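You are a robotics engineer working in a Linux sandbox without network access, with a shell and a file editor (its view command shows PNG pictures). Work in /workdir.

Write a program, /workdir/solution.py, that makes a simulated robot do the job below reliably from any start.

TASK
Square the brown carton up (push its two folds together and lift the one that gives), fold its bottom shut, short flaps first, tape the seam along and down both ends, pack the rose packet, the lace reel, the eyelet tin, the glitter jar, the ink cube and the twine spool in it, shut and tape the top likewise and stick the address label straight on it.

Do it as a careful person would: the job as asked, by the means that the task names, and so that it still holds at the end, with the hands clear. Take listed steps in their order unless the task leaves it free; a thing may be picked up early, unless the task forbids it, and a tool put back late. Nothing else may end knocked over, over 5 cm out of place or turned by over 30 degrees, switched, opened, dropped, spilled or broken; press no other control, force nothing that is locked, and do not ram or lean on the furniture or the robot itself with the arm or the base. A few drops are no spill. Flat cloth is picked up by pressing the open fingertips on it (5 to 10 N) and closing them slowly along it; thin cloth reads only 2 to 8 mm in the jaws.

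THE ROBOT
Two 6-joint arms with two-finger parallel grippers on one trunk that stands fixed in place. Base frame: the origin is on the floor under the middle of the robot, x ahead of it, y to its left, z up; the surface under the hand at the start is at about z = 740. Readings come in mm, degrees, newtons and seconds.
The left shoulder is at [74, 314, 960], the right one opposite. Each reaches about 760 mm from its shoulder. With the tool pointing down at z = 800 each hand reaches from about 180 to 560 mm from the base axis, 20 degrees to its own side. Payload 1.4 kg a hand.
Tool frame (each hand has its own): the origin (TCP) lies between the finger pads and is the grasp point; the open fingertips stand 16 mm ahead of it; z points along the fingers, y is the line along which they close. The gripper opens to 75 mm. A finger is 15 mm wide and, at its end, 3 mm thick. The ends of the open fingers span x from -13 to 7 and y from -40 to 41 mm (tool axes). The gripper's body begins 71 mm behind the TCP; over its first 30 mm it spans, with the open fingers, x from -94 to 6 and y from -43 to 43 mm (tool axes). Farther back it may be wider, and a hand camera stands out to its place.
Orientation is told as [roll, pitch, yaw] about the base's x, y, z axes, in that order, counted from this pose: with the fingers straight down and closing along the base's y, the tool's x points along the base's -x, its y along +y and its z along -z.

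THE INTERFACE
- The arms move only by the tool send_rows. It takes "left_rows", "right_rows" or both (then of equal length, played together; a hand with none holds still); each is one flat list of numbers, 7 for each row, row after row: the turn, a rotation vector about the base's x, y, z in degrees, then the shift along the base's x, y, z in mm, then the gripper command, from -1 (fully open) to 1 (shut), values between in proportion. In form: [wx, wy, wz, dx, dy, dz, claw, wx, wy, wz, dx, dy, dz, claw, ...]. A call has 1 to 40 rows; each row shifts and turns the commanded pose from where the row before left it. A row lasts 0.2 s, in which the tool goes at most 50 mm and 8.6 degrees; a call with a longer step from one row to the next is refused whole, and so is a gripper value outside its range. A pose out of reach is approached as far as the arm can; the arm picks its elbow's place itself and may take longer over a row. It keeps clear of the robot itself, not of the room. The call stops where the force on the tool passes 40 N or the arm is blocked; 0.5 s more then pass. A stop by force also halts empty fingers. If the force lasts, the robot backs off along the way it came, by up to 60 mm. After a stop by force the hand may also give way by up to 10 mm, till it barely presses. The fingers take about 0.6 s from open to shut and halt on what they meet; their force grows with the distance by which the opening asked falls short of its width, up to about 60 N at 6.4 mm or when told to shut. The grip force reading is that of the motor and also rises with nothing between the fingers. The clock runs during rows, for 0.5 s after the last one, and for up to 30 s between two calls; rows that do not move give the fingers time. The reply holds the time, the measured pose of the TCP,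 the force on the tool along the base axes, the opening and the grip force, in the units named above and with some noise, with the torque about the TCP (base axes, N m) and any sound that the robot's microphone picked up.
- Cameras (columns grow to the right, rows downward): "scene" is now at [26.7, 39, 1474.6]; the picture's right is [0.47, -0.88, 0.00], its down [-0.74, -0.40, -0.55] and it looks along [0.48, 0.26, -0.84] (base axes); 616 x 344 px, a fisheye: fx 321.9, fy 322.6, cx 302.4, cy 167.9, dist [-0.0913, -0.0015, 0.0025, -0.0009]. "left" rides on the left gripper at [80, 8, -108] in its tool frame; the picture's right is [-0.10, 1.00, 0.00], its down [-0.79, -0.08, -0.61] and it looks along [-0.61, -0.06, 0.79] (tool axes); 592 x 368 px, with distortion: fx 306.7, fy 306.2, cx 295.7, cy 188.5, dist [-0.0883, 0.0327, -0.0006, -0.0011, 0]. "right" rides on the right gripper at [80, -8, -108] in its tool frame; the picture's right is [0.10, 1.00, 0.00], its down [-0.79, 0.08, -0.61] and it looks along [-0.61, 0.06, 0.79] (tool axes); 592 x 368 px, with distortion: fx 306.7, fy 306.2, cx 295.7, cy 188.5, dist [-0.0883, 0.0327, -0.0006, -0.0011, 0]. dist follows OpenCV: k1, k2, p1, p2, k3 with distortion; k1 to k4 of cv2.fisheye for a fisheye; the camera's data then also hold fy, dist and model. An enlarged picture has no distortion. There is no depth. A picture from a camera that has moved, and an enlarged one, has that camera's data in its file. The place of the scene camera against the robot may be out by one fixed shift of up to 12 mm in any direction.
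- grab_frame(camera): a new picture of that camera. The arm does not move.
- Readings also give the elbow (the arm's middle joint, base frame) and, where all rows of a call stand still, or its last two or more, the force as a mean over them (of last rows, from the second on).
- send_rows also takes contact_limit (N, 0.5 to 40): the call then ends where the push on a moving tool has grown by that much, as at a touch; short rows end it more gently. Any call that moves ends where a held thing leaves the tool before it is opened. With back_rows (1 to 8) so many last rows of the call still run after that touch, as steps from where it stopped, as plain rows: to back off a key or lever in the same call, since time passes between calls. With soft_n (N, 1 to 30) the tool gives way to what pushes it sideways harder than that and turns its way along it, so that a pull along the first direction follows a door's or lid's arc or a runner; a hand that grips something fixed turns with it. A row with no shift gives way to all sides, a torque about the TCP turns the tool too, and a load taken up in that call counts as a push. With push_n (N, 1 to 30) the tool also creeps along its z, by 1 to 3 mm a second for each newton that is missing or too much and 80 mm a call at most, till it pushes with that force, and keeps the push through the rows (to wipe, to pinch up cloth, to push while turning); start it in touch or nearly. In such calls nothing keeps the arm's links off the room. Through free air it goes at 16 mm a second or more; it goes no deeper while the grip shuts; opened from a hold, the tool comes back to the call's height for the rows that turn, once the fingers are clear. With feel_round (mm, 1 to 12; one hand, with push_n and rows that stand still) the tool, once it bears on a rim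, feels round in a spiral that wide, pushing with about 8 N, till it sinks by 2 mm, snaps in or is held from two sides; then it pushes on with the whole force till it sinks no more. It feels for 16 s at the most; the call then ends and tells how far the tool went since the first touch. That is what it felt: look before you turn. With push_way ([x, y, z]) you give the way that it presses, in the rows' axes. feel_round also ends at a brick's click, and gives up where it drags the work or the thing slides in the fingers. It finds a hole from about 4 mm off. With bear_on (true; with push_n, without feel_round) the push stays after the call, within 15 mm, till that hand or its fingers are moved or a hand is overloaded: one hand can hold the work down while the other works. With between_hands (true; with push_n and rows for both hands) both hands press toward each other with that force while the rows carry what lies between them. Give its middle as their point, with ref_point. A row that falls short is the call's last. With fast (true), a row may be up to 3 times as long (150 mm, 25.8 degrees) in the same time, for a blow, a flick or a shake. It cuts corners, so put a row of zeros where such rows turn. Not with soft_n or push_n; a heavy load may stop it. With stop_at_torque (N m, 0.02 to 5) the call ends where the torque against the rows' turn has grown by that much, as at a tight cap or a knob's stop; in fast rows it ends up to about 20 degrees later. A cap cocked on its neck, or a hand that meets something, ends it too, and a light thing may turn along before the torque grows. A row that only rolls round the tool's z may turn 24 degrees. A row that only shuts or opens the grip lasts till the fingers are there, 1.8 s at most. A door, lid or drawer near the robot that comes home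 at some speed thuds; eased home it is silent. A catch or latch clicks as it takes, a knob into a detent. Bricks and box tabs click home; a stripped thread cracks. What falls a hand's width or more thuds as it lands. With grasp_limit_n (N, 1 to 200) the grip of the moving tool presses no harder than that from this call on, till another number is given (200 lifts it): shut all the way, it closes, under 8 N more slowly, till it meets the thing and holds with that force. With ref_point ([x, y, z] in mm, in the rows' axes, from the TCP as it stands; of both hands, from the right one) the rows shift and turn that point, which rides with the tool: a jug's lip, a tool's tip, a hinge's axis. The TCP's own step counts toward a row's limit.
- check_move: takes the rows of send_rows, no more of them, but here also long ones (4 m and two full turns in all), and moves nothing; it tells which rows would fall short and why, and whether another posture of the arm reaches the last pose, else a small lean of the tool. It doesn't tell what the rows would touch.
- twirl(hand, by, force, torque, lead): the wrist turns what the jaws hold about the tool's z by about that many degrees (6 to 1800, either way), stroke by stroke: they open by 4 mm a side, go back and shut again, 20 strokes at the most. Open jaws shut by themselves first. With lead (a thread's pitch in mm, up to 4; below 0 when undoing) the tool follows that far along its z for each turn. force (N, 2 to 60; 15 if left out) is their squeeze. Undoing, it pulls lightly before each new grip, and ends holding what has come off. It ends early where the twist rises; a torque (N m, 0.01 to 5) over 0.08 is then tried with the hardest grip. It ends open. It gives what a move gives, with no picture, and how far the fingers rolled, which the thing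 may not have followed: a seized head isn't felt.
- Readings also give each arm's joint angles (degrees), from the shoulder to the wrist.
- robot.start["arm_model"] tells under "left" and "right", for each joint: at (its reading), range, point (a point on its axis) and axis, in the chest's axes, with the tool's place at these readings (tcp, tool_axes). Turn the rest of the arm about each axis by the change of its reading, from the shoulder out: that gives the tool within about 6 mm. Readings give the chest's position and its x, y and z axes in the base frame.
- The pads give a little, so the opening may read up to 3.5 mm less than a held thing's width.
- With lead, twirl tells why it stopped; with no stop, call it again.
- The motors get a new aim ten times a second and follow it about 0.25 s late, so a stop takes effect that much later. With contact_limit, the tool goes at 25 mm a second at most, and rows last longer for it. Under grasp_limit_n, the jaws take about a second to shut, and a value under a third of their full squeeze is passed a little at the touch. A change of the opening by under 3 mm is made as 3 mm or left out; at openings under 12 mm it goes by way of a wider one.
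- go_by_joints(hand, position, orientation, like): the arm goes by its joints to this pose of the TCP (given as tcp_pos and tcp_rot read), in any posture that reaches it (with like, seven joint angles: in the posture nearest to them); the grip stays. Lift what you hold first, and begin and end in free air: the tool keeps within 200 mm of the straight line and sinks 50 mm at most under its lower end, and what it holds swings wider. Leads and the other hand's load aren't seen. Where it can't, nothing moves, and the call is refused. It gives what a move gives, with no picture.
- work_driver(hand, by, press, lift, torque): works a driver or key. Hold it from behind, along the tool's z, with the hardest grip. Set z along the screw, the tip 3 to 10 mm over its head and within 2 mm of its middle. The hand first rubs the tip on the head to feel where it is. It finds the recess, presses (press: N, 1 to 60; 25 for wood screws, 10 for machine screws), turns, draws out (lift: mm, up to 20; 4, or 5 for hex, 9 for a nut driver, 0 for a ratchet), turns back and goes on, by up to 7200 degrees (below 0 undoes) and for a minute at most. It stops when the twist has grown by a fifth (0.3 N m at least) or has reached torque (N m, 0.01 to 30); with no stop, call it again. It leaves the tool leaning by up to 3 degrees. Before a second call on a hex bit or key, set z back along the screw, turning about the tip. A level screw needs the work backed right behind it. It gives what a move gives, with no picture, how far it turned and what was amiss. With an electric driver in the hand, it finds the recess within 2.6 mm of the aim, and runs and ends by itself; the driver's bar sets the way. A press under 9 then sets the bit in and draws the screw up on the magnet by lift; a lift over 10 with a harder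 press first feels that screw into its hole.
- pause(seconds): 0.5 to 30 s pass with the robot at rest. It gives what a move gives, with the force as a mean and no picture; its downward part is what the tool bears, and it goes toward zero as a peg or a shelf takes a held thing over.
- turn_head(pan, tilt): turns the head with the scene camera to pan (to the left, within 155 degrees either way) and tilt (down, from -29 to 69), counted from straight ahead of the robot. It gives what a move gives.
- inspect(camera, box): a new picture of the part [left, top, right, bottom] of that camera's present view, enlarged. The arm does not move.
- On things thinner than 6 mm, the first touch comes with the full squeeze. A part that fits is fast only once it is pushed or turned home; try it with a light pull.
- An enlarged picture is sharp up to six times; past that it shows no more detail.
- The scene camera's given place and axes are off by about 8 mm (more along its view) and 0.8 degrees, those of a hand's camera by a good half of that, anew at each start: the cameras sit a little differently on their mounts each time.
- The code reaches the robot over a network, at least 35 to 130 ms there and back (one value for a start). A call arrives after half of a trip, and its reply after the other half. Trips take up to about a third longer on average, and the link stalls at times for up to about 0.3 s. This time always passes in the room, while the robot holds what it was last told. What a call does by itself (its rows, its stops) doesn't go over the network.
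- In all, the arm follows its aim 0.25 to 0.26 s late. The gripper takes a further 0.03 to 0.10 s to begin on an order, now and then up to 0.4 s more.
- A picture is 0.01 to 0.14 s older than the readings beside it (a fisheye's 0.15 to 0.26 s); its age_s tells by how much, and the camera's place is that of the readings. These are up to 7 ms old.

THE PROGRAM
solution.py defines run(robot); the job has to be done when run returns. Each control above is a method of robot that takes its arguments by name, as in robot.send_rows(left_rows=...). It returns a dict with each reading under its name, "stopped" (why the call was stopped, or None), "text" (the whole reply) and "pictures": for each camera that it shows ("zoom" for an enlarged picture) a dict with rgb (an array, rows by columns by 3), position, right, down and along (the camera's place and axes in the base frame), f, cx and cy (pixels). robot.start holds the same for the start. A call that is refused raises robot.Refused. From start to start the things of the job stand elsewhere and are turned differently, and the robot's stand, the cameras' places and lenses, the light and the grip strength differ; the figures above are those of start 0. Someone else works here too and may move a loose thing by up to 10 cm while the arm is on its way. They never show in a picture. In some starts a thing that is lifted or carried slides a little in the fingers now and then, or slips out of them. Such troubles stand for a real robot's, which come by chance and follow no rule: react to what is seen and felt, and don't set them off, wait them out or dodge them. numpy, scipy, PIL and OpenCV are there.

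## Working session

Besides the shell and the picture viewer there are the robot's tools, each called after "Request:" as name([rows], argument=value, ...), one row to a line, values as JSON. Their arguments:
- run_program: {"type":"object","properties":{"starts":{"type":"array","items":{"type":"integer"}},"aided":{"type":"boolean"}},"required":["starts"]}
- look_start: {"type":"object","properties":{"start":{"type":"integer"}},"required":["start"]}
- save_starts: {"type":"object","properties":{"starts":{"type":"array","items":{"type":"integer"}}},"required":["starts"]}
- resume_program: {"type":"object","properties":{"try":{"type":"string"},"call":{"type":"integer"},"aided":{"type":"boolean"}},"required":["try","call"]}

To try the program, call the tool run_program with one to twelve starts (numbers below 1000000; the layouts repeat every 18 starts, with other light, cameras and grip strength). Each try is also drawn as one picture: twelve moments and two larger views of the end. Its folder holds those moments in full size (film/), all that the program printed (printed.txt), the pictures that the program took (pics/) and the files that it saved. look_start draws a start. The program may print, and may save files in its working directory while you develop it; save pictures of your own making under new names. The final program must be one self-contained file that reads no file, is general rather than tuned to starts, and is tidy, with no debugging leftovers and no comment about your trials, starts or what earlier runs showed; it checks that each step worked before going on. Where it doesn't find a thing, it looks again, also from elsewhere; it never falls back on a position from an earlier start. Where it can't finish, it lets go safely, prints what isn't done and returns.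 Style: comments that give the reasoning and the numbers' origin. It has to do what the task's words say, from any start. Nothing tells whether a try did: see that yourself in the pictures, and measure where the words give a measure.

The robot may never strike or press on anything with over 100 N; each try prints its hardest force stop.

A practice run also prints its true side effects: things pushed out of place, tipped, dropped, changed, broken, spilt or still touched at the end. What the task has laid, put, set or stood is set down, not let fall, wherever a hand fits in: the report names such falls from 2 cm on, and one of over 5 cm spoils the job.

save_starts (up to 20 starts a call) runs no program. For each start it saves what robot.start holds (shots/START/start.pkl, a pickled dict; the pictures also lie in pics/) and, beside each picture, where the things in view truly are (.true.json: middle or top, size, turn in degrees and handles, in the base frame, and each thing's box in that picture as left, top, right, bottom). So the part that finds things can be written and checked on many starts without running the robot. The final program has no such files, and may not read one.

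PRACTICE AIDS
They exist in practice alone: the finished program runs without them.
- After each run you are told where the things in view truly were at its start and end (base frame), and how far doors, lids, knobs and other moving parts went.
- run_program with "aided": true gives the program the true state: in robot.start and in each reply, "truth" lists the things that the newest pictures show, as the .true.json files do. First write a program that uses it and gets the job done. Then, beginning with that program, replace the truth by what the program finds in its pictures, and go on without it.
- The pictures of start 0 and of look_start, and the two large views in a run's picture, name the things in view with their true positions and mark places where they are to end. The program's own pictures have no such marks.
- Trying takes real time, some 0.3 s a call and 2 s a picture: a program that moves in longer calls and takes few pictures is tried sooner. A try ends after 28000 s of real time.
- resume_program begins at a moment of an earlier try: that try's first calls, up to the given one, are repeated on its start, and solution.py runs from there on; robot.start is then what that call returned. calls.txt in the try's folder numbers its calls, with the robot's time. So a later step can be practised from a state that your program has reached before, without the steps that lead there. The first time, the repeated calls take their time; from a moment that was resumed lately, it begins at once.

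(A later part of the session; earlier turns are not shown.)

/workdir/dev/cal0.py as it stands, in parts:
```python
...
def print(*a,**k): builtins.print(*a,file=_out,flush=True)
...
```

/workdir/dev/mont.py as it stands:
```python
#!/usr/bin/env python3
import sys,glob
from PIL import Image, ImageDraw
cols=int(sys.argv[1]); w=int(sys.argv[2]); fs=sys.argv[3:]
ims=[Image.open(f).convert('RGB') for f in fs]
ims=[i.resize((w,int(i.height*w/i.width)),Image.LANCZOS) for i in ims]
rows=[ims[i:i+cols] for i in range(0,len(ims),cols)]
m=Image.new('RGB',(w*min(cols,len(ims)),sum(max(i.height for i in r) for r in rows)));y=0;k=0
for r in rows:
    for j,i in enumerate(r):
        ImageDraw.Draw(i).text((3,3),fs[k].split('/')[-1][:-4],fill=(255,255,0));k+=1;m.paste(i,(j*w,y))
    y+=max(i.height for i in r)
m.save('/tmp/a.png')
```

```bash
cd /workdir; cat dev/base.py dev/cal0.py; cat dev/mk.sh dev/last.sh
```

```text
import numpy as np, json, pickle, cv2, time
from scipy.spatial.transform import Rotation as Rot
np.set_printoptions(precision=1,suppress=True,linewidth=170)
A=lambda *v: np.array(v,float)
EX,EY,EZ=np.eye(3)
DOWN=np.diag([-1.,1,-1])
def rot(axis,deg):
    axis=np.asarray(axis,float); return Rot.from_rotvec(axis/np.linalg.norm(axis)*np.radians(deg)).as_matrix()
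def rvec(R): return np.degrees(Rot.from_matrix(R).as_rotvec())
def from_rvec(v): return Rot.from_rotvec(np.radians(v)).as_matrix()
def rpy(r,p,y): return Rot.from_euler('xyz',[r,p,y],degrees=True).as_matrix()@DOWN
def to_rpy(R): return Rot.from_matrix(R@DOWN).as_euler('xyz',degrees=True)
def unit(v): v=np.asarray(v,float); return v/np.linalg.norm(v)
def frame(z,x=None,y=None):
    z=unit(z)
    if x is not None:
        x=unit(x-np.dot(x,z)*z); y=np.cross(z,x)
    else:
        y=unit(y-np.dot(y,z)*z); x=np.cross(y,z)
    return np.c_[x,y,z]
SIDE={'left':1,'right':-1}
LO=A(-148,-88,2,-88,2,-118); HI=A(173,118,175,88,178,118)
Q0=A(0,0,90,0,90,0)
TOOL0=np.array([[0,0,1.],[0,1,0],[-1,0,0]])
def chain(h,q):
    s=SIDE[h]
    P=np.array([[60,300*s,919],[80,300*s,960],[80,300*s,1224],[325,300*s,1284],[399,300*s,1284],[434,300*s,1284],[565.3,300*s,1240]],float)
    X=np.array([[0,0,-s],[0,1,0],[0,1,0],[0,1,0],[0,0,s],[-s,0,0]],float)
    R=np.eye(3); p=P[0]; pts=[];axes=[];Rs=[]
    for i in range(6):
        pts.append(p); axes.append(R@X[i])
        R=R@rot(X[i],q[i]-Q0[i]); Rs.append(R); p=p+R@(P[i+1]-P[i])
    return p,R@TOOL0,np.array(pts),np.array(axes),Rs
def fk(h,q): return chain(h,q)[:2]
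def ik(h,p,R):
    s=SIDE[h]
    W=p-166.3*R[:,2]-44*R[:,0]-A(60,300*s,960)
    a=np.arctan2(W[1],W[0]); Rz=rot(EZ,np.degrees(a)); z=Rz.T@R[:,2]
    psi=np.arcsin(np.clip(z[1],-1,1)); phi=np.arctan2(-z[2],z[0])
    if phi<-np.pi/2: phi+=2*np.pi
    u=np.hypot(W[0],W[1])-20-74*np.cos(phi); v=W[2]+74*np.sin(phi)
    l1,l2=264.,np.hypot(245,60); b=np.arctan2(60,245)
    c=(u*u+v*v-l1*l1-l2*l2)/(2*l1*l2)
    e=np.arccos(np.clip(c,-1,1))
    q2=np.arctan2(u,v)-np.arctan2(l2*np.sin(e),l1+l2*np.cos(e)); q3=e+b
    q4=phi-q2-(q3-np.pi/2)
    M=(Rz@rot(EY,np.degrees(phi))@rot(EZ,np.degrees(psi))).T@R@TOOL0.T
    q6=np.arctan2(M[2,1],M[1,1])
    q=np.degrees(A(-s*a,q2,q3,q4,np.pi/2+s*psi,-s*q6))
    margin=min((q-LO).min(),(HI-q).min(),(l1+l2-np.hypot(u,v))*0.5)
    return q,margin
def six(j): j=np.array(j,float); return np.delete(j,2)

class Bot:
    def __init__(s,robot):
        s.r=robot; s.last=robot.start; s.truth=robot.start.get('truth')
        s.cmd={h:s.pose(h) for h in SIDE}
        s.claw={h:(1-2*s.last[h+'_gripper_width']/75) for h in SIDE}
        for h in SIDE:
            if s.last[h+'_grasp_force']>3: s.claw[h]=1.
            s.claw[h]=float(np.clip(s.claw[h],-1,1))
        s.log=[]
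    def pose(s,h): return np.array(s.last[h+'_tcp_pos']),rpy(*s.last[h+'_tcp_rot'])
    def q(s,h): return six(s.last[h+'_joint angles'])
    def take(s,r):
        if 'clock' in r: s.last=r
        if r.get('truth'): s.truth=r['truth']
        return r
    def T(s,name):
        for t in s.truth:
            if t['name']==name: return t
    def show(s,tag='',hands=SIDE):
        for h in hands:
            p,R=s.pose(h)
            print(tag,'t%.0f'%s.last['clock'],h[0],p,to_rpy(R),'err',p-s.cmd[h][0],rvec(R@s.cmd[h][1].T),'F',s.last[h+'_wrist_force'],'w',s.last[h+'_gripper_width'],s.last[h+'_grasp_force'],s.last['stopped'] or '')
    def play(s,paths,**kw):
        "paths: hand -> list of (p,R,claw)"
        n=max(len(v) for v in paths.values())
        for i0 in range(0,n,40):
            args={}
            for h,v in paths.items():
                v=v+[v[-1]]*(n-len(v)); rows=[]; p0,R0=s.cmd[h]
                for p,R,c in v[i0:i0+40]:
                    rows+=[*rvec(R@R0.T),*(p-p0),c]; p0,R0=p,R
                args[h+'_rows']=[round(float(x),3) for x in rows]; s.cmd[h]=(p0,R0); s.claw[h]=c
            r=s.take(s.r.send_rows(**args,**kw))
            for l in r['text'].split('\n'):
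                if 'out of reach' in l or 'sound' in l or 'heard' in l: print('  !',l[:200])
            if r['stopped'] or 'out of reach' in r['text']:
                print('  stopped:',r['stopped'])
                for h in paths: s.cmd[h]=s.pose(h)
                return False
        return True
    def line(s,h,p=None,R=None,claw=None,step=30,turn=6,start=None,n=None):
        p0,R0=start or s.cmd[h]
        p=p0 if p is None else np.array(p,float); R=R0 if R is None else R
        claw=s.claw[h] if claw is None else claw
        v=rvec(R@R0.T); n=n or int(max(1,np.ceil(np.linalg.norm(p-p0)/step),np.ceil(np.linalg.norm(v)/turn)))
        return [(p0+(p-p0)*t,from_rvec(v*t)@R0,claw) for t in np.arange(1,n+1)/n]
    def swing(s,h,p,R,claw=None,step=35,turn=7):
        q0,_=ik(h,*s.cmd[h]); q1,m=ik(h,np.array(p,float),R)
        if m<0: print('  unreachable',h,p,q1,m)
        claw=s.claw[h] if claw is None else claw
        P=[fk(h,q0+(q1-q0)*t) for t in np.linspace(0,1,11)]
        n=int(max(1,np.ceil(10*max(max(np.linalg.norm(a[0]-b[0])/step,np.linalg.norm(rvec(a[1]@b[1].T))/turn) for a,b in zip(P,P[1:])))))
        return [(*fk(h,q0+(q1-q0)*t),claw) for t in np.arange(1,n+1)/n]
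    def go(s,h,p=None,R=None,claw=None,step=30,turn=6,**kw): return s.play({h:s.line(h,p,R,claw,step,turn)},**kw)
    def jgo(s,h,p,R,claw=None,**kw): return s.play({h:s.swing(h,p,R,claw)},**kw)
    def by(s,h,d,**kw): return s.go(h,s.cmd[h][0]+np.array(d,float),**kw)
    def grip(s,h,c,n=4,**kw): return s.play({h:[(*s.cmd[h],c)]*n},**kw)
    def pic(s,cam,box=None,tag=None):
        r=s.take(s.r.inspect(camera=cam,box=[int(b) for b in box]) if box is not None else s.r.grab_frame(camera=cam))
        p=r['pictures']['zoom' if box is not None else cam]
        s.log.append(dict(cam=cam,tag=tag,pic=p,q={h:s.q(h) for h in SIDE},truth=r.get('truth'),last={k:v for k,v in s.last.items() if k not in('pictures','truth','text')}))
        if tag: cv2.imwrite(tag+'.png',p['rgb'][...,::-1])
        return p
    def save(s,name='log.pkl'): pickle.dump(s.log,open(name,'wb'))
    def head(s,pan,tilt): s.take(s.r.turn_head(pan=pan,tilt=tilt))
    def zoom(s,P,size,cam='scene',tag=None,ref=None):
        c=ref or s.pic(cam); P=np.array(P,float); u=project(c,P[None])[0]; w=size/2*c['f']/np.linalg.norm(P-c['position'])
        H,W=c['rgb'].shape[:2]
        return s.pic(cam,[max(0,u[0]-w),max(0,u[1]-w),min(W,u[0]+w),min(H,u[1]+w)],tag)
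def project(c,P):
    X=(np.asarray(P,float)-c['position'])@np.c_[c['right'],c['down'],c['along']]
    x=X[...,0]/X[...,2];y=X[...,1]/X[...,2]; r2=x*x+y*y
    if c.get('model')=='fisheye':
        k=c['dist'];r=np.sqrt(r2)+1e-12;t=np.arctan(r);g=t*(1+k[0]*t**2+k[1]*t**4+k[2]*t**6+k[3]*t**8)/r;x,y=x*g,y*g
    elif 'dist' in c:
        k=c['dist'];g=1+k[0]*r2+k[1]*r2**2+k[4]*r2**3
        x,y=x*g+2*k[2]*x*y+k[3]*(r2+2*x*x),y*g+k[2]*(r2+2*y*y)+2*k[3]*x*y
    return np.stack([c['cx']+c['f']*x,c['cy']+c.get('fy',c['f'])*y],-1)
def normed(c,uv):
    uv=np.asarray(uv,float).reshape(-1,1,2)
    K=np.array([[c['f'],0,c['cx']],[0,c.get('fy',c['f']),c['cy']],[0,0,1]])
    if c.get('model')=='fisheye': n=cv2.fisheye.undistortPoints(uv,K,np.array(c['dist'],float))
    else: n=cv2.undistortPointsIter(uv,K,np.array(c.get('dist',[0]*5),float),None,None,(3,30,1e-9))
    return n.reshape(-1,2)
def rays(c,uv):
    n=normed(c,uv); return np.c_[n,np.ones(len(n))]@np.array([c['right'],c['down'],c['along']])
def on_plane(c,uv,z):
    d=rays(c,uv); return c['position']+d*((z-c['position'][2])/d[:,2])[:,None]
def look_pose(h,cam_pos,target,up=EZ,roll=0):
    s=SIDE[h]
    C=np.array([[-.1*s,1,0],[-.79,-.08*s,-.61],[-.61,-.06*s,.79]]).T
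    U,_,V=np.linalg.svd(C);C=U@V
    al=unit(np.array(target,float)-cam_pos)
    out=unit(A(cam_pos[0]-60,cam_pos[1]-300*s,0))
    dn=unit(out+EZ*1.0-np.dot(out+EZ*1.0,al)*al); dn=rot(al,roll)@dn
    R=np.c_[np.cross(dn,al),dn,al]@C.T
    return np.array(cam_pos,float)-R@A(80,8*s,-108),R
def tau(h,q,load=0,at=None):
    p,Rt,P,Ax,Rs=chain(h,q)
    ms=[(1,1.47,(P[1]+P[2])/2),(2,.98,(P[2]+P[3])/2),(3,.47,(P[3]+P[4])/2),(4,.4,P[4]*.3+P[5]*.7),(5,.8,p-100*Rt[:,2]-35*Rt[:,0])]
    return np.array([sum(np.dot(Ax[i],np.cross(c-P[i],-9.81*m*EZ))/1000 for k,m,c in ms if k>=i) for i in range(6)])
OFF={'left':A(-0.07,0.07,-1.38,-0.33,-0.4,-0.88),'right':A(-0.26,0.83,-1.81,1.46,0.74,-0.28)}
SAG={'left':A(0,.04,.13,.45,.48,0),'right':A(0,0,.13,.58,.16,0)}
def to_true(h,p,R):
    q,_=ik(h,p,R); return fk(h,q+OFF[h]+SAG[h]*tau(h,q))
def to_read(h,p,R):
    q,m=ik(h,p,R); 
    if m<-1: print('  unreachable',h,p,q,m)
    return fk(h,q-OFF[h]-SAG[h]*tau(h,q))
class CBot(Bot):
    def __init__(s,robot):
        Bot.__init__(s,robot); s.tc={h:to_true(h,*s.cmd[h]) for h in SIDE}
    def tplay(s,paths,**kw):
        ok=s.play({h:[(*to_read(h,p,R),c) for p,R,c in v] for h,v in paths.items()},**kw)
        for h,v in paths.items(): s.tc[h]=v[-1][:2] if ok else s.tp(h)
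        return ok
    def tp(s,h): return to_true(h,*s.pose(h))
    def tl(s,h,tip=None,R=None,claw=None,step=30,turn=6,start=None,n=None):
        p0,R0=start or s.tc[h]; R=R0 if R is None else R
        tip=p0+16*R0[:,2] if tip is None else np.array(tip,float)
        return [(p-16*r[:,2],r,c) for p,r,c in s.line(h,tip,R,claw,step,turn,(p0+16*R0[:,2],R0),n)]
    def ts(s,h,tip,R,claw=None):
        return [(*to_true(h,p,r),c) for p,r,c in s.swing(h,*to_read(h,np.array(tip,float)-16*R[:,2],R),claw)]
    def tgo(s,h,tip=None,R=None,claw=None,step=30,turn=6,**kw): return s.tplay({h:s.tl(h,tip,R,claw,step,turn)},**kw)
    def tj(s,h,tip,R,claw=None,**kw): return s.tplay({h:s.ts(h,tip,R,claw)},**kw)
    def tip(s,h): p,R=s.tp(h); return p+16*R[:,2]
    def ctip(s,h): p,R=s.tc[h]; return p+16*R[:,2]
    def tby(s,h,d,**kw): return s.tgo(h,s.ctip(h)+np.array(d,float),**kw)
    def st(s,tag='',hands=(),pic=False):
        if pic: s.pic('scene',tag=tag)
        else: s.take(s.r.grab_frame(camera='scene'))
        c=s.T('brown carton'); o=[tag,'t%.0f'%s.last['clock']]
        if c: o+=[c['centre'],c['yaw'],c['tilt']]
        o+=[''.join(w[0] for w in t['name'].split()[2:])+'=%g'%t['now'] for t in s.truth if t['name'].startswith('brown carton') and 'now' in t and (abs(t['now'])>2) and t['name'][13:] not in ('back wall','left wall')]
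        for h in hands: o+=['|',h[0],s.tip(h),'e',s.tip(h)-s.ctip(h),'F',s.last[h+'_wrist_force'],'w',s.last[h+'_gripper_width']]
        print(*o)
PARK={h:fk(h,A(-65,0,85,80,90,0)) for h in SIDE}
def park(b,hands=SIDE):
    b.play({h:b.swing(h,*PARK[h]) for h in hands})
    for h in hands: b.tc[h]=to_true(h,*b.cmd[h])

import builtins
_out=open('out.txt','w')
def print(*a,**k): builtins.print(*a,file=_out,flush=True)
def jac(h,q,pt):
    p,R,P,Ax,_=chain(h,q)
    return np.array([np.r_[np.cross(Ax[i],pt-P[i])/1000,Ax[i]] for i in range(6)]).T
GIVE=A(.1,.1,.15,2.6,3.8,5)
def loaded(h,tip,R,F,claw=1):
    "true-frame command that rests at tip,R while the tip exerts F"
    q,m=ik(h,tip-16*R[:,2],R)
    if m<0: print('  unreachable',h,tip,q)
    return (*fk(h,q+GIVE*(jac(h,q,tip)[:3].T@np.array(F,float))),claw)
def lgo(b,goals,step=8,**kw):
    return b.tplay({h:[(p,R,g[2]) for p,R,_ in b.line(h,g[0],g[1],None,step,3,b.tc[h])] for h,g in goals.items()},**kw)
def tilt(b,h): return to_rpy(b.tp(h)[1])
def exact(b,h,tip,R=None,tol=1.,**kw):
    tip=np.array(tip,float); b.tgo(h,tip,R,**kw)
    for _ in range(3):
        e=b.tip(h)-tip
        if np.abs(e).max()<tol: break
        b.tby(h,-e*.9)
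def cframe(b):
    c=b.T('brown carton'); a=np.radians(c['yaw']); U=A(np.cos(a),np.sin(a),0); V=np.cross(EZ,U); O=A(*c['centre'][:2],0)
    return lambda u,v,z: O+u*U+v*V+z*EZ
def stand(b):
    "centre, long-axis yaw of the standing carton from the truth"
    b.take(b.r.grab_frame(camera='scene')); c=b.T('brown carton'); a=np.radians(c['yaw']); U=A(np.cos(a),np.sin(a),0)
    w=b.T('brown carton back wall')
    if w: C=(A(*c['centre'])+w['centre'])/2
    else: C=A(*c['centre'])+86.7*np.cross(EZ,U)*(1 if c['centre'][2]>850 else -1)
    return C*[1,1,0],U
#!/bin/bash
# usage: mk.sh file... : joins the base and the given parts into solution.py
cd /workdir/dev; cat base.py "$@" > ../solution.py; python3 -m py_compile ../solution.py
#!/bin/bash
# prints the newest run's log; further args: cols width pictures
cd /workdir/runs; cd $(ls -d [0-9]* | sort -n | tail -1); pwd; sed 's/np.float64//g; s/(the readings are from.*//' out.txt | cut -c1-${W:-200} | tail -${N:-60}; [ $# -gt 0 ] && ../../dev/mont.py "$@" $(ls ${G:-none} 2>/dev/null)
```

```bash
cd /workdir; cat dev/e9.py dev/e13.py dev/e14.py dev/e17.py; cat /tmp/r.py; ls runs/032_start0 runs/032_start0/film
```

```text
def run(robot):
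    b=CBot(robot)
    b.tj('left',A(400,164,850),rpy(0,0,0),1); b.tgo('left',A(400,164,743),step=15); b.tgo('left',A(400,275,743),step=10);b.tby('left',[0,-10,0]);b.tby('left',[0,0,80])
    t=np.radians(40); R=frame(A(np.sin(t),0,-np.cos(t)),x=EY); o=39*R[:,1]+3*R[:,0]
    y=0
    RR=rpy(36,0,0); oR=39*RR[:,1]+3*RR[:,0]
    b.tj('left',A(262,y,830)+o,R,-1)
    exact(b,'left',A(260,y,746.5)+o,step=15); b.st('a',['left'])
    b.tby('left',[18,0,0],step=3); b.st('b',['left']); pin=(b.tip('left')-o)*[1,1,0]+[2,0,743.5]+o
    lgo(b,{'left':loaded('left',pin,R,A(0,0,-14),-1)},step=3); b.st('c',['left']); print(b.tip('left')-o)
    P=cframe(b)
    b.tj('right',P(310,-10,830)+oR,RR,-1); exact(b,'right',P(305,-10,743)+oR,step=12); b.tgo('right',P(286,-10,743)+oR,step=4); b.st('g',SIDE)
    for th in (6,18):
        a=np.radians(th); b.tgo('right',P(120+170*np.cos(a)-8,-10,735+170*np.sin(a))+oR,step=4); b.st(f'h{th}',SIDE,True)
    RR=rpy(52,0,0); oR=39*RR[:,1]+3*RR[:,0]
    b.tgo('right',P(120+170*np.cos(a)-8,-10,735+170*np.sin(a))+oR,RR,step=4,turn=3); b.st(f'h2',SIDE,True)
    b.tgo('left',pin+[0,0,4],R,step=3); b.st('i',SIDE,True)
    b.tby('left',[-8,0,10],step=3); b.st('i2',SIDE,True)
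    b.tby('left',[-5,0,70]); P=cframe(b); b.st('j')
    RL=rpy(-25,0,0)
    b.tj('left',P(-132,-10,850),RL,1); exact(b,'left',P(-132,-10,742),step=10); b.tby('left',[0,-6,0]);b.tby('left',[0,0,-7]); b.st('k',SIDE,True)
    P=cframe(b)
    for th in (22,30,45,60,75,90,100):
        a=np.radians(th); b.tplay({'right':b.tl('right',P(120+170*np.cos(a)-20,-10,735+170*np.sin(a))+oR,step=6),'left':b.tl('left',None,rpy(-25-max(0,th-60)*.5,0,0),turn=2)}); b.st(f'l{th}',SIDE,True)
    for d in (20,20,20,30,30):
        b.tby('right',[0,-d,0],step=6); b.st(f'm{d}',[],True)
    b.take(robot.pause(seconds=10)); b.st('n')
def run(robot):
    b=CBot(robot); b.st('a',SIDE); P=cframe(b); print(tilt(b,'left'),tilt(b,'right'))
    A0=b.tip('left')*[1,1,0]+[0,0,746]
    def to(th,ro,lr=None,dz=0,tag=None,du=0):
        a=np.radians(th); RR=rpy(ro,0,0); oR=39*RR[:,1]+3*RR[:,0]
        up=P(120-70+du,-5,746+172*np.sin(a)+dz)
        g={'right':b.tl('right',up-39*RR[:,1]+3*RR[:,0],RR,step=6,turn=3)}
        if lr is not None: g['left']=b.tl('left',A0+[0,172*np.cos(a),0],rpy(lr,0,0),step=6,turn=3)
        b.tplay(g); b.st(tag or f'l{th}',g,True)
    to(91,12,-40,3)
    to(100,12,-45,2); to(110,12,-52); to(120,12,-58,-2)
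    b.tby('left',[0,30,5],step=6); b.st('b',SIDE,True); b.tgo('left',b.ctip('left')+[0,160,170],rpy(-20,0,0))
    for th,ro in ((130,8),(140,5),(150,0),(160,0),(168,0)): to(th,ro)
    for th in (160,150,135,120,100): to(th,0,tag=f'r{th}')
    b.tby('right',[0,0,30],step=5); b.st('c',[],True)
    b.take(robot.pause(seconds=10)); b.st('d')
def run(robot):
    b=CBot(robot); b.st('a'); P=cframe(b); U=P(1,0,0)-P(0,0,0); V=P(0,1,0)-P(0,0,0)
    b.tgo('right',b.tip('right')+[0,-150,0],rpy(20,-20,0)); park(b,['right'])
    al=np.radians(38); R=rot(-U,12)@frame(np.cos(al)*V+np.sin(al)*U,x=np.sin(al)*V-np.cos(al)*U)
    tip=P(20,-137+30,913)
    b.tj('left',P(-200,-50,1060),rot(-U,20)@R,-.3); b.st('a2')
    b.tj('left',P(-30,-170,1010),rot(-U,10)@R,-.3); b.st('b',['left'],True)
    exact(b,'left',tip-55*R[:,2],R); b.st('c',['left'],True)
    b.tgo('left',tip,step=10); b.st('d',['left'],True)
    b.tplay({'left':[(*b.tc['left'],1)]*6},grasp_limit_n=20); b.st('e',['left'],True)
    C0=P(0,0,828); R0=rot(-U,12); rel=tip-C0; Rrel=R0.T@R
    def at(p,yaw,C): 
        M=rot(EZ,yaw)@rot(-U,p); return C+M@rel,M@Rrel
    for p,yaw in ((12,0),(25,0),(45,0),(65,0),(85,0),(91,2)):
        a=np.radians(p); C=A(380,-20,740+137*np.sin(a)+88*np.cos(a)+min(30,p-12))
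        b.tgo('left',*at(p,yaw,C),step=15,turn=4)
    b.tgo('left',*at(90,2,A(380,-20,880)),step=5); b.st(f'z',['left'])
    b.tplay({'left':[(*b.tc['left'],-.2)]*4}); b.st('o',['left'],True)
    b.tby('left',-60*b.tc['left'][1][:,2],step=10); b.st('q',['left'],True)
    C,U=stand(b); print(C,U); U=U*np.sign(U[1])
    def pose(h,phi,out=0,r=62):
        n=U*SIDE[h]; a=np.radians(phi); t=np.radians(np.interp(phi,[0,90,135],[55,35,20]))
        return C+n*(122-r*np.sin(a)+(3+out)*np.cos(a))+EZ*(925+r*np.cos(a)+(3+out)*np.sin(a)),frame(-n*np.sin(t)-EZ*np.cos(t),x=n)
    b.tj('left',pose('left',0,60)[0]+[0,0,70],pose('left',0)[1],1)
    b.tplay({h:b.ts(h,*pose(h,0,40),1) for h in SIDE}); b.st('s',SIDE,True)
    for phi in (0,10,25,45,60,75,90,105,120,130):
        b.tplay({h:b.tl(h,*pose(h,phi),step=6,turn=3) for h in SIDE}); b.st(f'f{phi}',SIDE,True)
    for phi in (110,90,70,50):
        b.tplay({h:b.tl(h,*pose(h,phi),step=6,turn=3) for h in SIDE}); b.st(f'g{phi}',[],True)
def run(robot):
    b=CBot(robot)
    C,U=stand(b); U=U*np.sign(U[1])
    def pose(h,phi,out=0,r=62):
        n=U*SIDE[h]; a=np.radians(phi); t=np.radians(np.interp(phi,[0,90,130,150,170],[55,35,30,22,12])); out=np.interp(phi,[100,140],[0,3])
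        return C+n*(122-r*np.sin(a)+(3+out)*np.cos(a))+EZ*(925+r*np.cos(a)+(3+out)*np.sin(a)),frame(-n*np.sin(t)-EZ*np.cos(t),x=n)
    for phi in (70,90,110,130,145,160,172):
        b.tplay({h:b.tl(h,*pose(h,phi),step=6,turn=3) for h in SIDE})
        if phi>140: b.st(f'o{phi}',SIDE,True)
    b.take(robot.pause(seconds=10))
    for phi in (150,130,110,90,60): b.tplay({h:b.tl(h,*pose(h,phi),step=10,turn=4) for h in SIDE})
    b.st('r')
    b.tplay({h:b.tl(h,b.ctip(h)+[0,90*SIDE[h],60]) for h in SIDE}); park(b,['right'])
    C,U=stand(b); print(C,U); U=U*np.sign(U[1]); N=np.cross(U,EZ)
    al=np.radians(50); R=frame(-np.sin(al)*U-np.cos(al)*EZ,x=U); tip=C+87*N+20*U+EZ*990
    b.tgo('left',tip-75*R[:,2],R,-.2); b.st('a',['left'],True)
    b.tgo('left',tip,step=10); b.tplay({'left':[(*b.tc['left'],1)]*6},grasp_limit_n=20); b.st('b',['left'],True)
    y0=np.degrees(np.arctan2(U[1],U[0])); C1=A(400,-20,0)
    for f in (0,.33,.66,1):
        M=rot(EZ,f*(180-y0)); b.tgo('left',C+f*(C1-C)+M@(tip-C)+[0,0,16],M@R,step=15,turn=4)
    b.tby('left',[0,0,-16],step=5); b.tplay({'left':[(*b.tc['left'],-.2)]*4}); b.tby('left',-60*b.tc['left'][1][:,2],step=10); b.st('c',['left'],True)
    C,U=stand(b); print(C,U); U=U*np.sign(U[0]); N=np.cross(EZ,U)
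    def pose(h,phi,out=0,r=55):
        n=N*SIDE[h]; a=np.radians(phi); t=np.radians(np.interp(phi,[0,90],[55,40]))
        return C+n*(87-r*np.sin(a)+(3+out)*np.cos(a))+EZ*(928+r*np.cos(a)+(3+out)*np.sin(a)),frame(-n*np.sin(t)-EZ*np.cos(t),x=-U)
    b.tby('left',[0,70,0],claw=1)
    b.tplay({h:b.ts(h,*pose(h,0,40),1) for h in SIDE}); b.st('s',SIDE,True)
    for phi in (0,10,20,30,45,60,75,90,97):
        ok=b.tplay({h:b.tl(h,*pose(h,phi),step=6,turn=3) for h in SIDE}); b.st(f'f{phi}',SIDE,True)
        if not ok: break
exec(open('/workdir/dev/base.py').read())
def tool(roller,e,psi,beta,g=25):
    G=rot(EZ,psi)@rot(EY,e)@rot(EX,90)   # columns g1,g2,g3
    be=np.radians(beta); Rt=frame(A(np.sin(be),0,-np.cos(be)),x=-EX)
    return roller+G@A(g-234,33,0),G@Rt
for top in (930,847):
  for beta in (-15,0,15,30,45):
    o=[]
    for psi in (-40,-20,0,20):
      for X,Y in ((330,0),(400,0),(400,-80)):
        U=rot(EZ,psi)@EX; C=A(X,Y,top); ms=[]
        for s,z,e in ((136,-45,80),(136,12,80),(60,12,70),(-40,12,45),(-136,12,35),(-136,-50,35),(-136,-50,65)):
            q,m=ik('right',*tool(C+s*U+z*EZ,e,psi,beta)); ms.append(m)
        o.append('%4.0f/%d'%(min(ms),np.argmin(ms)))
      o.append('|')
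    print(top,beta,*o)
for s,z,e in ((136,-45,80),(136,12,80),(60,12,70),(-40,12,45),(-136,12,35),(-136,-50,35),(-136,-50,65)):
    for top in (930,847): print(top,*ik('right',*tool(A(394+s,-11,top+z),e,0,30)),end='  ')
    print()
runs/032_start0:
a.png
b.png
c.png
calls.txt
f0.png
f10.png
f20.png
f30.png
f45.png
f60.png
f75.png
f90.png
f97.png
film
film.png
o145.png
o160.png
o172.png
out.txt
pics
printed.txt
s.png
solution.py

runs/032_start0/film:
00_179s.png
01_179s.png
02_187s.png
03_206s.png
04_215s.png
05_235s.png
06_235s.png
07_243s.png
08_245s.png
09_249s.png
10_252s.png
11_253s.png
```

View /workdir/start0/pics/000_scene.png

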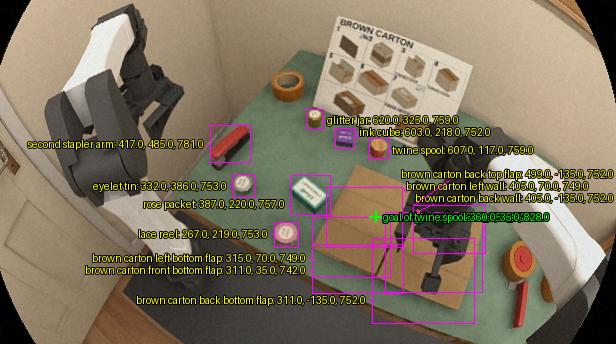

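```bash
cd /workdir; ls runs/002_start0 runs/003_start0 runs/004_start0 runs/005_start0 runs/006_start0| head -150; python3 -c "
import json
for t in json.load(open('shots/0/pics/000_scene.true.json')): print(t)
" 2>&1 | cut -c1-330; ls shots/0 shots/0/pics
```

```text
runs/002_start0:
film
film.png
pics
printed.txt
solution.py

runs/003_start0:
calls.txt
film
film.png
pics
printed.txt
solution.py
t1.json
t2.json
t3.json

runs/004_start0:
calls.txt
film
film.png
gun0.png
gunz0.png
gunz5.png
gunz6.png
label.png
left0.png
left1.png
left10.png
left11.png
left12.png
left13.png
left2.png
left3.png
left4.png
left5.png
left6.png
left7.png
left8.png
left9.png
log.pkl
pics
printed.txt
right0.png
right1.png
right10.png
right11.png
right12.png
right13.png
right2.png
right3.png
right4.png
right5.png
right6.png
right7.png
right8.png
right9.png
scene.png
solution.py

runs/005_start0:
a.png
b4.png
c10.png
c100.png
c25.png
c45.png
c70.png
c90.png
calls.txt
d.png
e.png
film
film.png
g0.png
g1.png
g2.png
g3.png
log.pkl
pics
printed.txt
solution.py

runs/006_start0:
a.png
b3.png
c100.png
c12.png
c25.png
c45.png
c6.png
c70.png
c90.png
calls.txt
d.png
e.png
film
film.png
pics
printed.txt
solution.py
time_s
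things
shots/0:
pics
start.pkl

shots/0/pics:
000_left.json
000_left.png
000_left.true.json
000_right.json
000_right.png
000_right.true.json
000_scene.json
000_scene.png
000_scene.true.json
```

View /workdir/runs/032_start0/film.png

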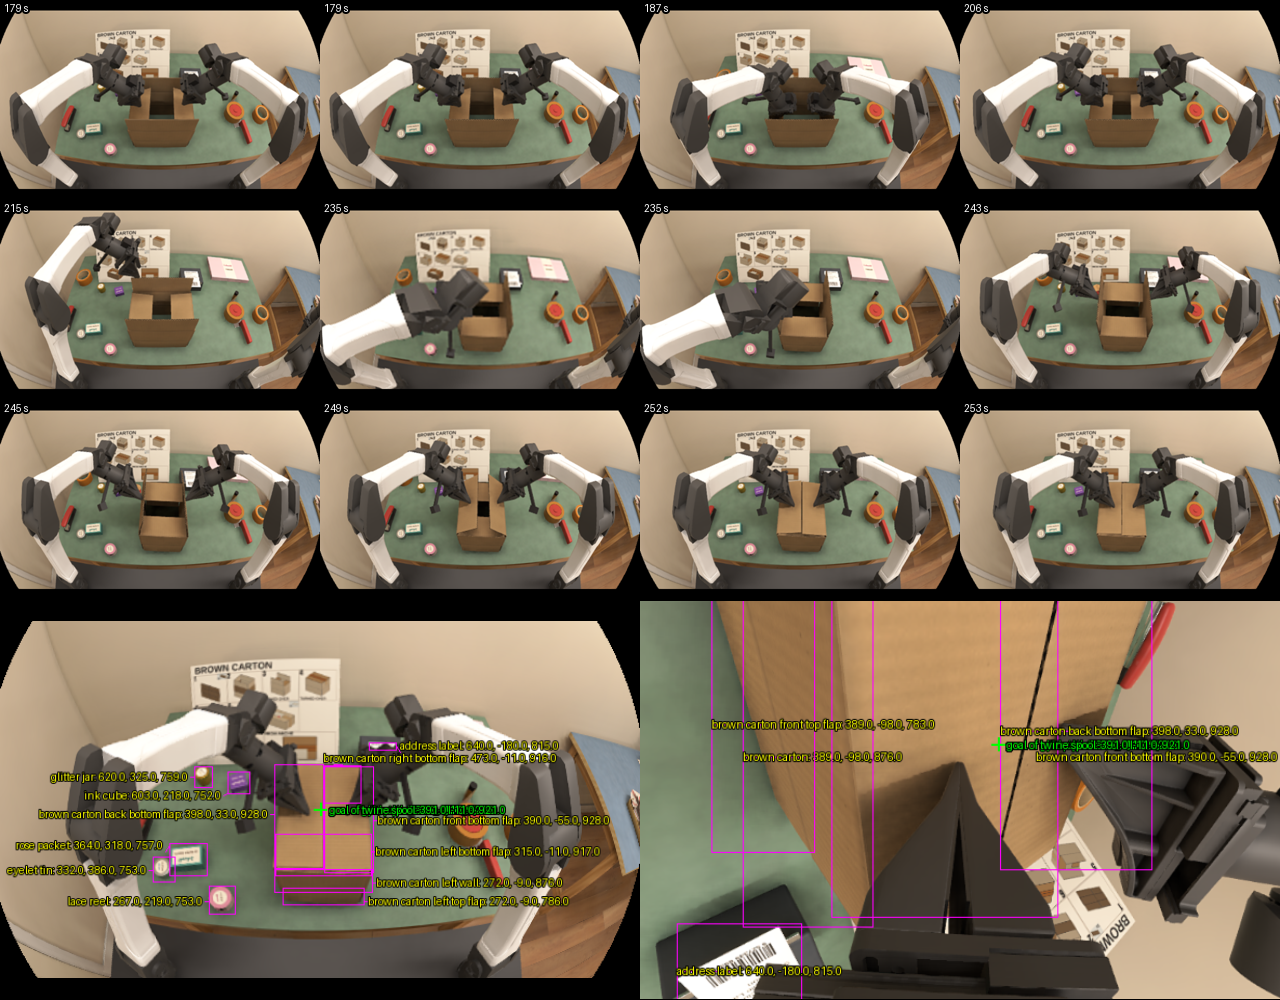

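```bash
cd /workdir/runs; ../dev/mont.py 3 480 004_start0/gun0.png 004_start0/gunz0.png 004_start0/gunz5.png 004_start0/gunz6.png 005_start0/g0.png 005_start0/g1.png 005_start0/g2.png 005_start0/g3.png 004_start0/label.png; python3 -c "
import json
for t in json.load(open('../shots/0/pics/000_scene.true.json'))['things']: print(t)
" 2>&1 | cut -c1-260; cat 032_start0/printed.txt | head -40 | cut -c1-250
```

```text
{'name': 'brown carton', 'centre': [405.0, 35.0, 742.0], 'size': [240.0, 101.0, 4.0], 'yaw': -90.0, 'tilt': 0, 'foot_top_z': [740.0, 743.0]}
{'name': 'rose packet', 'centre': [387.0, 220.0, 757.0], 'size': [85.0, 52.0, 34.0], 'yaw': 75.0, 'tilt': 0, 'foot_top_z': [740.0, 774.0], 'box': [291, 175, 330, 215]}
{'name': 'brown carton inside', 'top': [360.0, 35.0, 828.0], 'size': [228.0, 158.0], 'yaw': -90.0}
{'name': 'lace reel', 'centre': [267.0, 219.0, 753.0], 'size': [54.0, 54.0, 26.0], 'yaw': 16.0, 'tilt': 0, 'foot_top_z': [740.0, 766.0], 'box': [274, 222, 298, 247]}
{'name': 'eyelet tin', 'centre': [332.0, 386.0, 753.0], 'size': [52.0, 52.0, 26.0], 'yaw': 11.0, 'tilt': 0, 'foot_top_z': [740.0, 766.0], 'box': [233, 174, 254, 197]}
{'name': 'glitter jar', 'centre': [620.0, 325.0, 759.0], 'size': [45.0, 45.0, 39.0], 'yaw': 45.0, 'tilt': 0, 'foot_top_z': [740.0, 779.0], 'box': [307, 109, 323, 129]}
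{'name': 'ink cube', 'centre': [603.0, 218.0, 752.0], 'size': [50.0, 50.0, 24.0], 'yaw': 109.0, 'tilt': 0, 'foot_top_z': [740.0, 764.0], 'box': [335, 128, 355, 148]}
{'name': 'twine spool', 'centre': [607.0, 117.0, 759.0], 'size': [46.0, 46.0, 38.0], 'yaw': -140.0, 'tilt': 0, 'foot_top_z': [740.0, 778.0], 'box': [369, 138, 388, 159]}
{'name': 'address label', 'centre': [640.0, -180.0, 815.0], 'size': [76.0, 114.0, 0.0], 'yaw': -90.0, 'tilt': 0, 'foot_top_z': [814.0, 816.0]}
{'name': 'brown carton back bottom flap', 'centre': [311.0, -135.0, 752.0], 'handles': [[276.0, -174.0, 752.0]], 'moves': 'turns', 'axis': [0.0, -1.0, 0.0], 'pivot': [354.0, -135.0, 752.0], 'now': 0.0, 'shut_open': [90.0, 0.0], 'box': [372, 238, 474, 323]}
{'name': 'brown carton front bottom flap', 'centre': [311.0, 35.0, 742.0], 'handles': [[276.0, 74.0, 742.0]], 'moves': 'turns', 'axis': [0.0, 1.0, 0.0], 'pivot': [354.0, 35.0, 742.0], 'now': 0.0, 'shut_open': [90.0, 0.0], 'box': [312, 244, 403, 293]}
{'name': 'brown carton left bottom flap', 'centre': [315.0, 70.0, 749.0], 'handles': [[280.0, 43.0, 750.0]], 'moves': 'turns', 'axis': [0.0, -1.0, 0.03], 'pivot': [358.0, 70.0, 749.0], 'now': 0.0, 'shut_open': [90.0, 0.0], 'box': [312, 217, 390, 277]}
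{'name': 'brown carton back wall', 'centre': [405.0, -135.0, 752.0], 'moves': 'turns', 'axis': [-1.0, 0.0, 0.0], 'pivot': [405.0, -255.0, 750.0], 'now': 178.0, 'shut_open': [90.0, 0.0], 'box': [385, 212, 482, 292]}
{'name': 'brown carton left wall', 'centre': [405.0, 70.0, 749.0], 'moves': 'turns', 'axis': [-1.0, 0.0, 0.0], 'pivot': [405.0, -15.0, 750.0], 'now': 2.0, 'shut_open': [90.0, 0.0], 'box': [326, 187, 402, 247]}
{'name': 'brown carton back top flap', 'centre': [499.0, -135.0, 752.0], 'handles': [[534.0, -135.0, 752.0]], 'moves': 'turns', 'axis': [0.0, 1.0, 0.0], 'pivot': [456.0, -135.0, 752.0], 'now': 0.0, 'shut_open': [90.0, 0.0], 'box': [413, 205, 485, 253]}
{'name': 'second stapler arm', 'centre': [417.0, 485.0, 781.0], 'handles': [[375.0, 488.0, 796.0]], 'moves': 'turns', 'axis': [-0.09, -1.0, 0.0], 'pivot': [474.0, 480.0, 764.0], 'now': -0.0, 'shut_open': [0.0, 9.0], 'box': [210, 125, 250, 162]}
```

View /tmp/a.png

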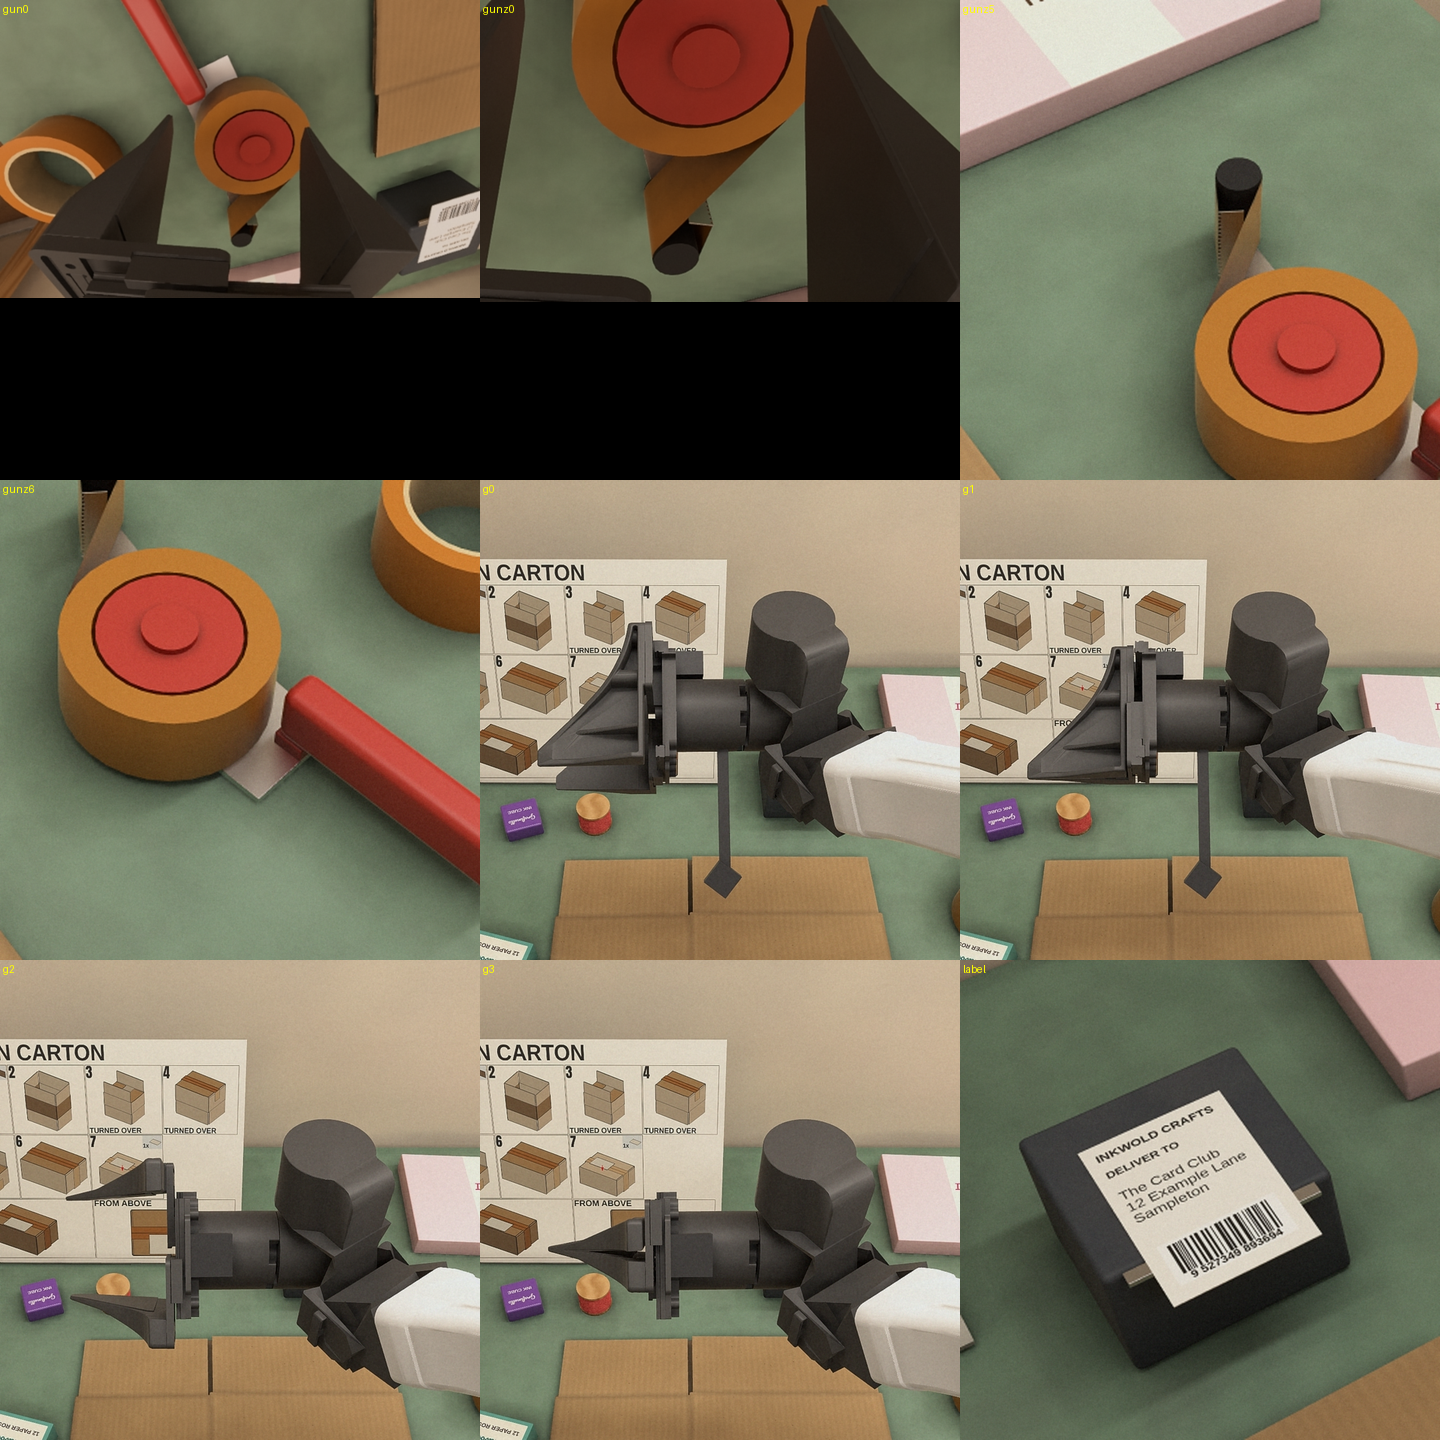

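```bash
cd /workdir; python3 - <<'E'
import json,glob
for n in range(18):
    T={}
    for f in glob.glob(f'shots/{n}/pics/*.true.json'):
        for t in json.load(open(f))['things']: T[t['name']]=t
    def s(k): 
        t=T.get(k); return '%4d,%4d'%tuple(t['centre'][:2]) if t else '   -     '
    print(n,'C',s('brown carton'),T['brown carton']['yaw'],'L',s('address label'),T.get('address label',{}).get('yaw'),'|',*[s(k)+';' for k in ('rose packet','lace reel','eyelet tin','glitter jar','ink cube','twine spool')],[k for k in T if 'tape' in k or 'gun' in k])
E
dev/mont.py 3 616 $(for i in 1 3 6 7 12 17; do echo shots/$i/pics/000_scene.png; done)
```

```text
0 C  405,  35 -90.0 L  640,-180 -90.0 |  387, 220;  267, 219;  332, 386;  620, 325;  603, 218;  607, 117; []
1 C  454,   7 -78.0 L  711,-242 -111.0 |  617, 363;  335, 168;  420, 217;  414, 353;  559, 221;  633, 150; []
2 C  441, -62 -87.0 L    -      None |  486, 156;  329, 250;  395, 327;  681,  59;  653, 267;  568, 335; []
3 C  482, -10 -78.0 L  724,-234 -86.0 |  644, 306;  320, 154;  519, 340;  536, 244;  324, 275;  406, 250; []
4 C  413, -99 -98.0 L  626,-309 -55.0 |  594,-120;  300, 111;  248, 195;  523, 183;  386, 158;  528, 278; []
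5 C  382, -89 -97.0 L  630,-285 -85.0 |  446, 140;  260, 131;  345, 174;  508, 296;  610,  64;  527, 140; []
6 C  355,-115 -90.0 L  590,-330 -90.0 |  360, 100;  234,  88;  489, 259;  280, 270;  384, 209;  565,   8; []
7 C  348,  33 -103.0 L  575,-297 -73.0 |  570, 246;  231, 281;  449, 249;  577,  42;  542, -88;  353, 227; ['red tape gun', 'parcel tape roll']Traceback (most recent call last):
  File "<stdin>", line 8, in <module>
KeyError: 'brown carton'
```

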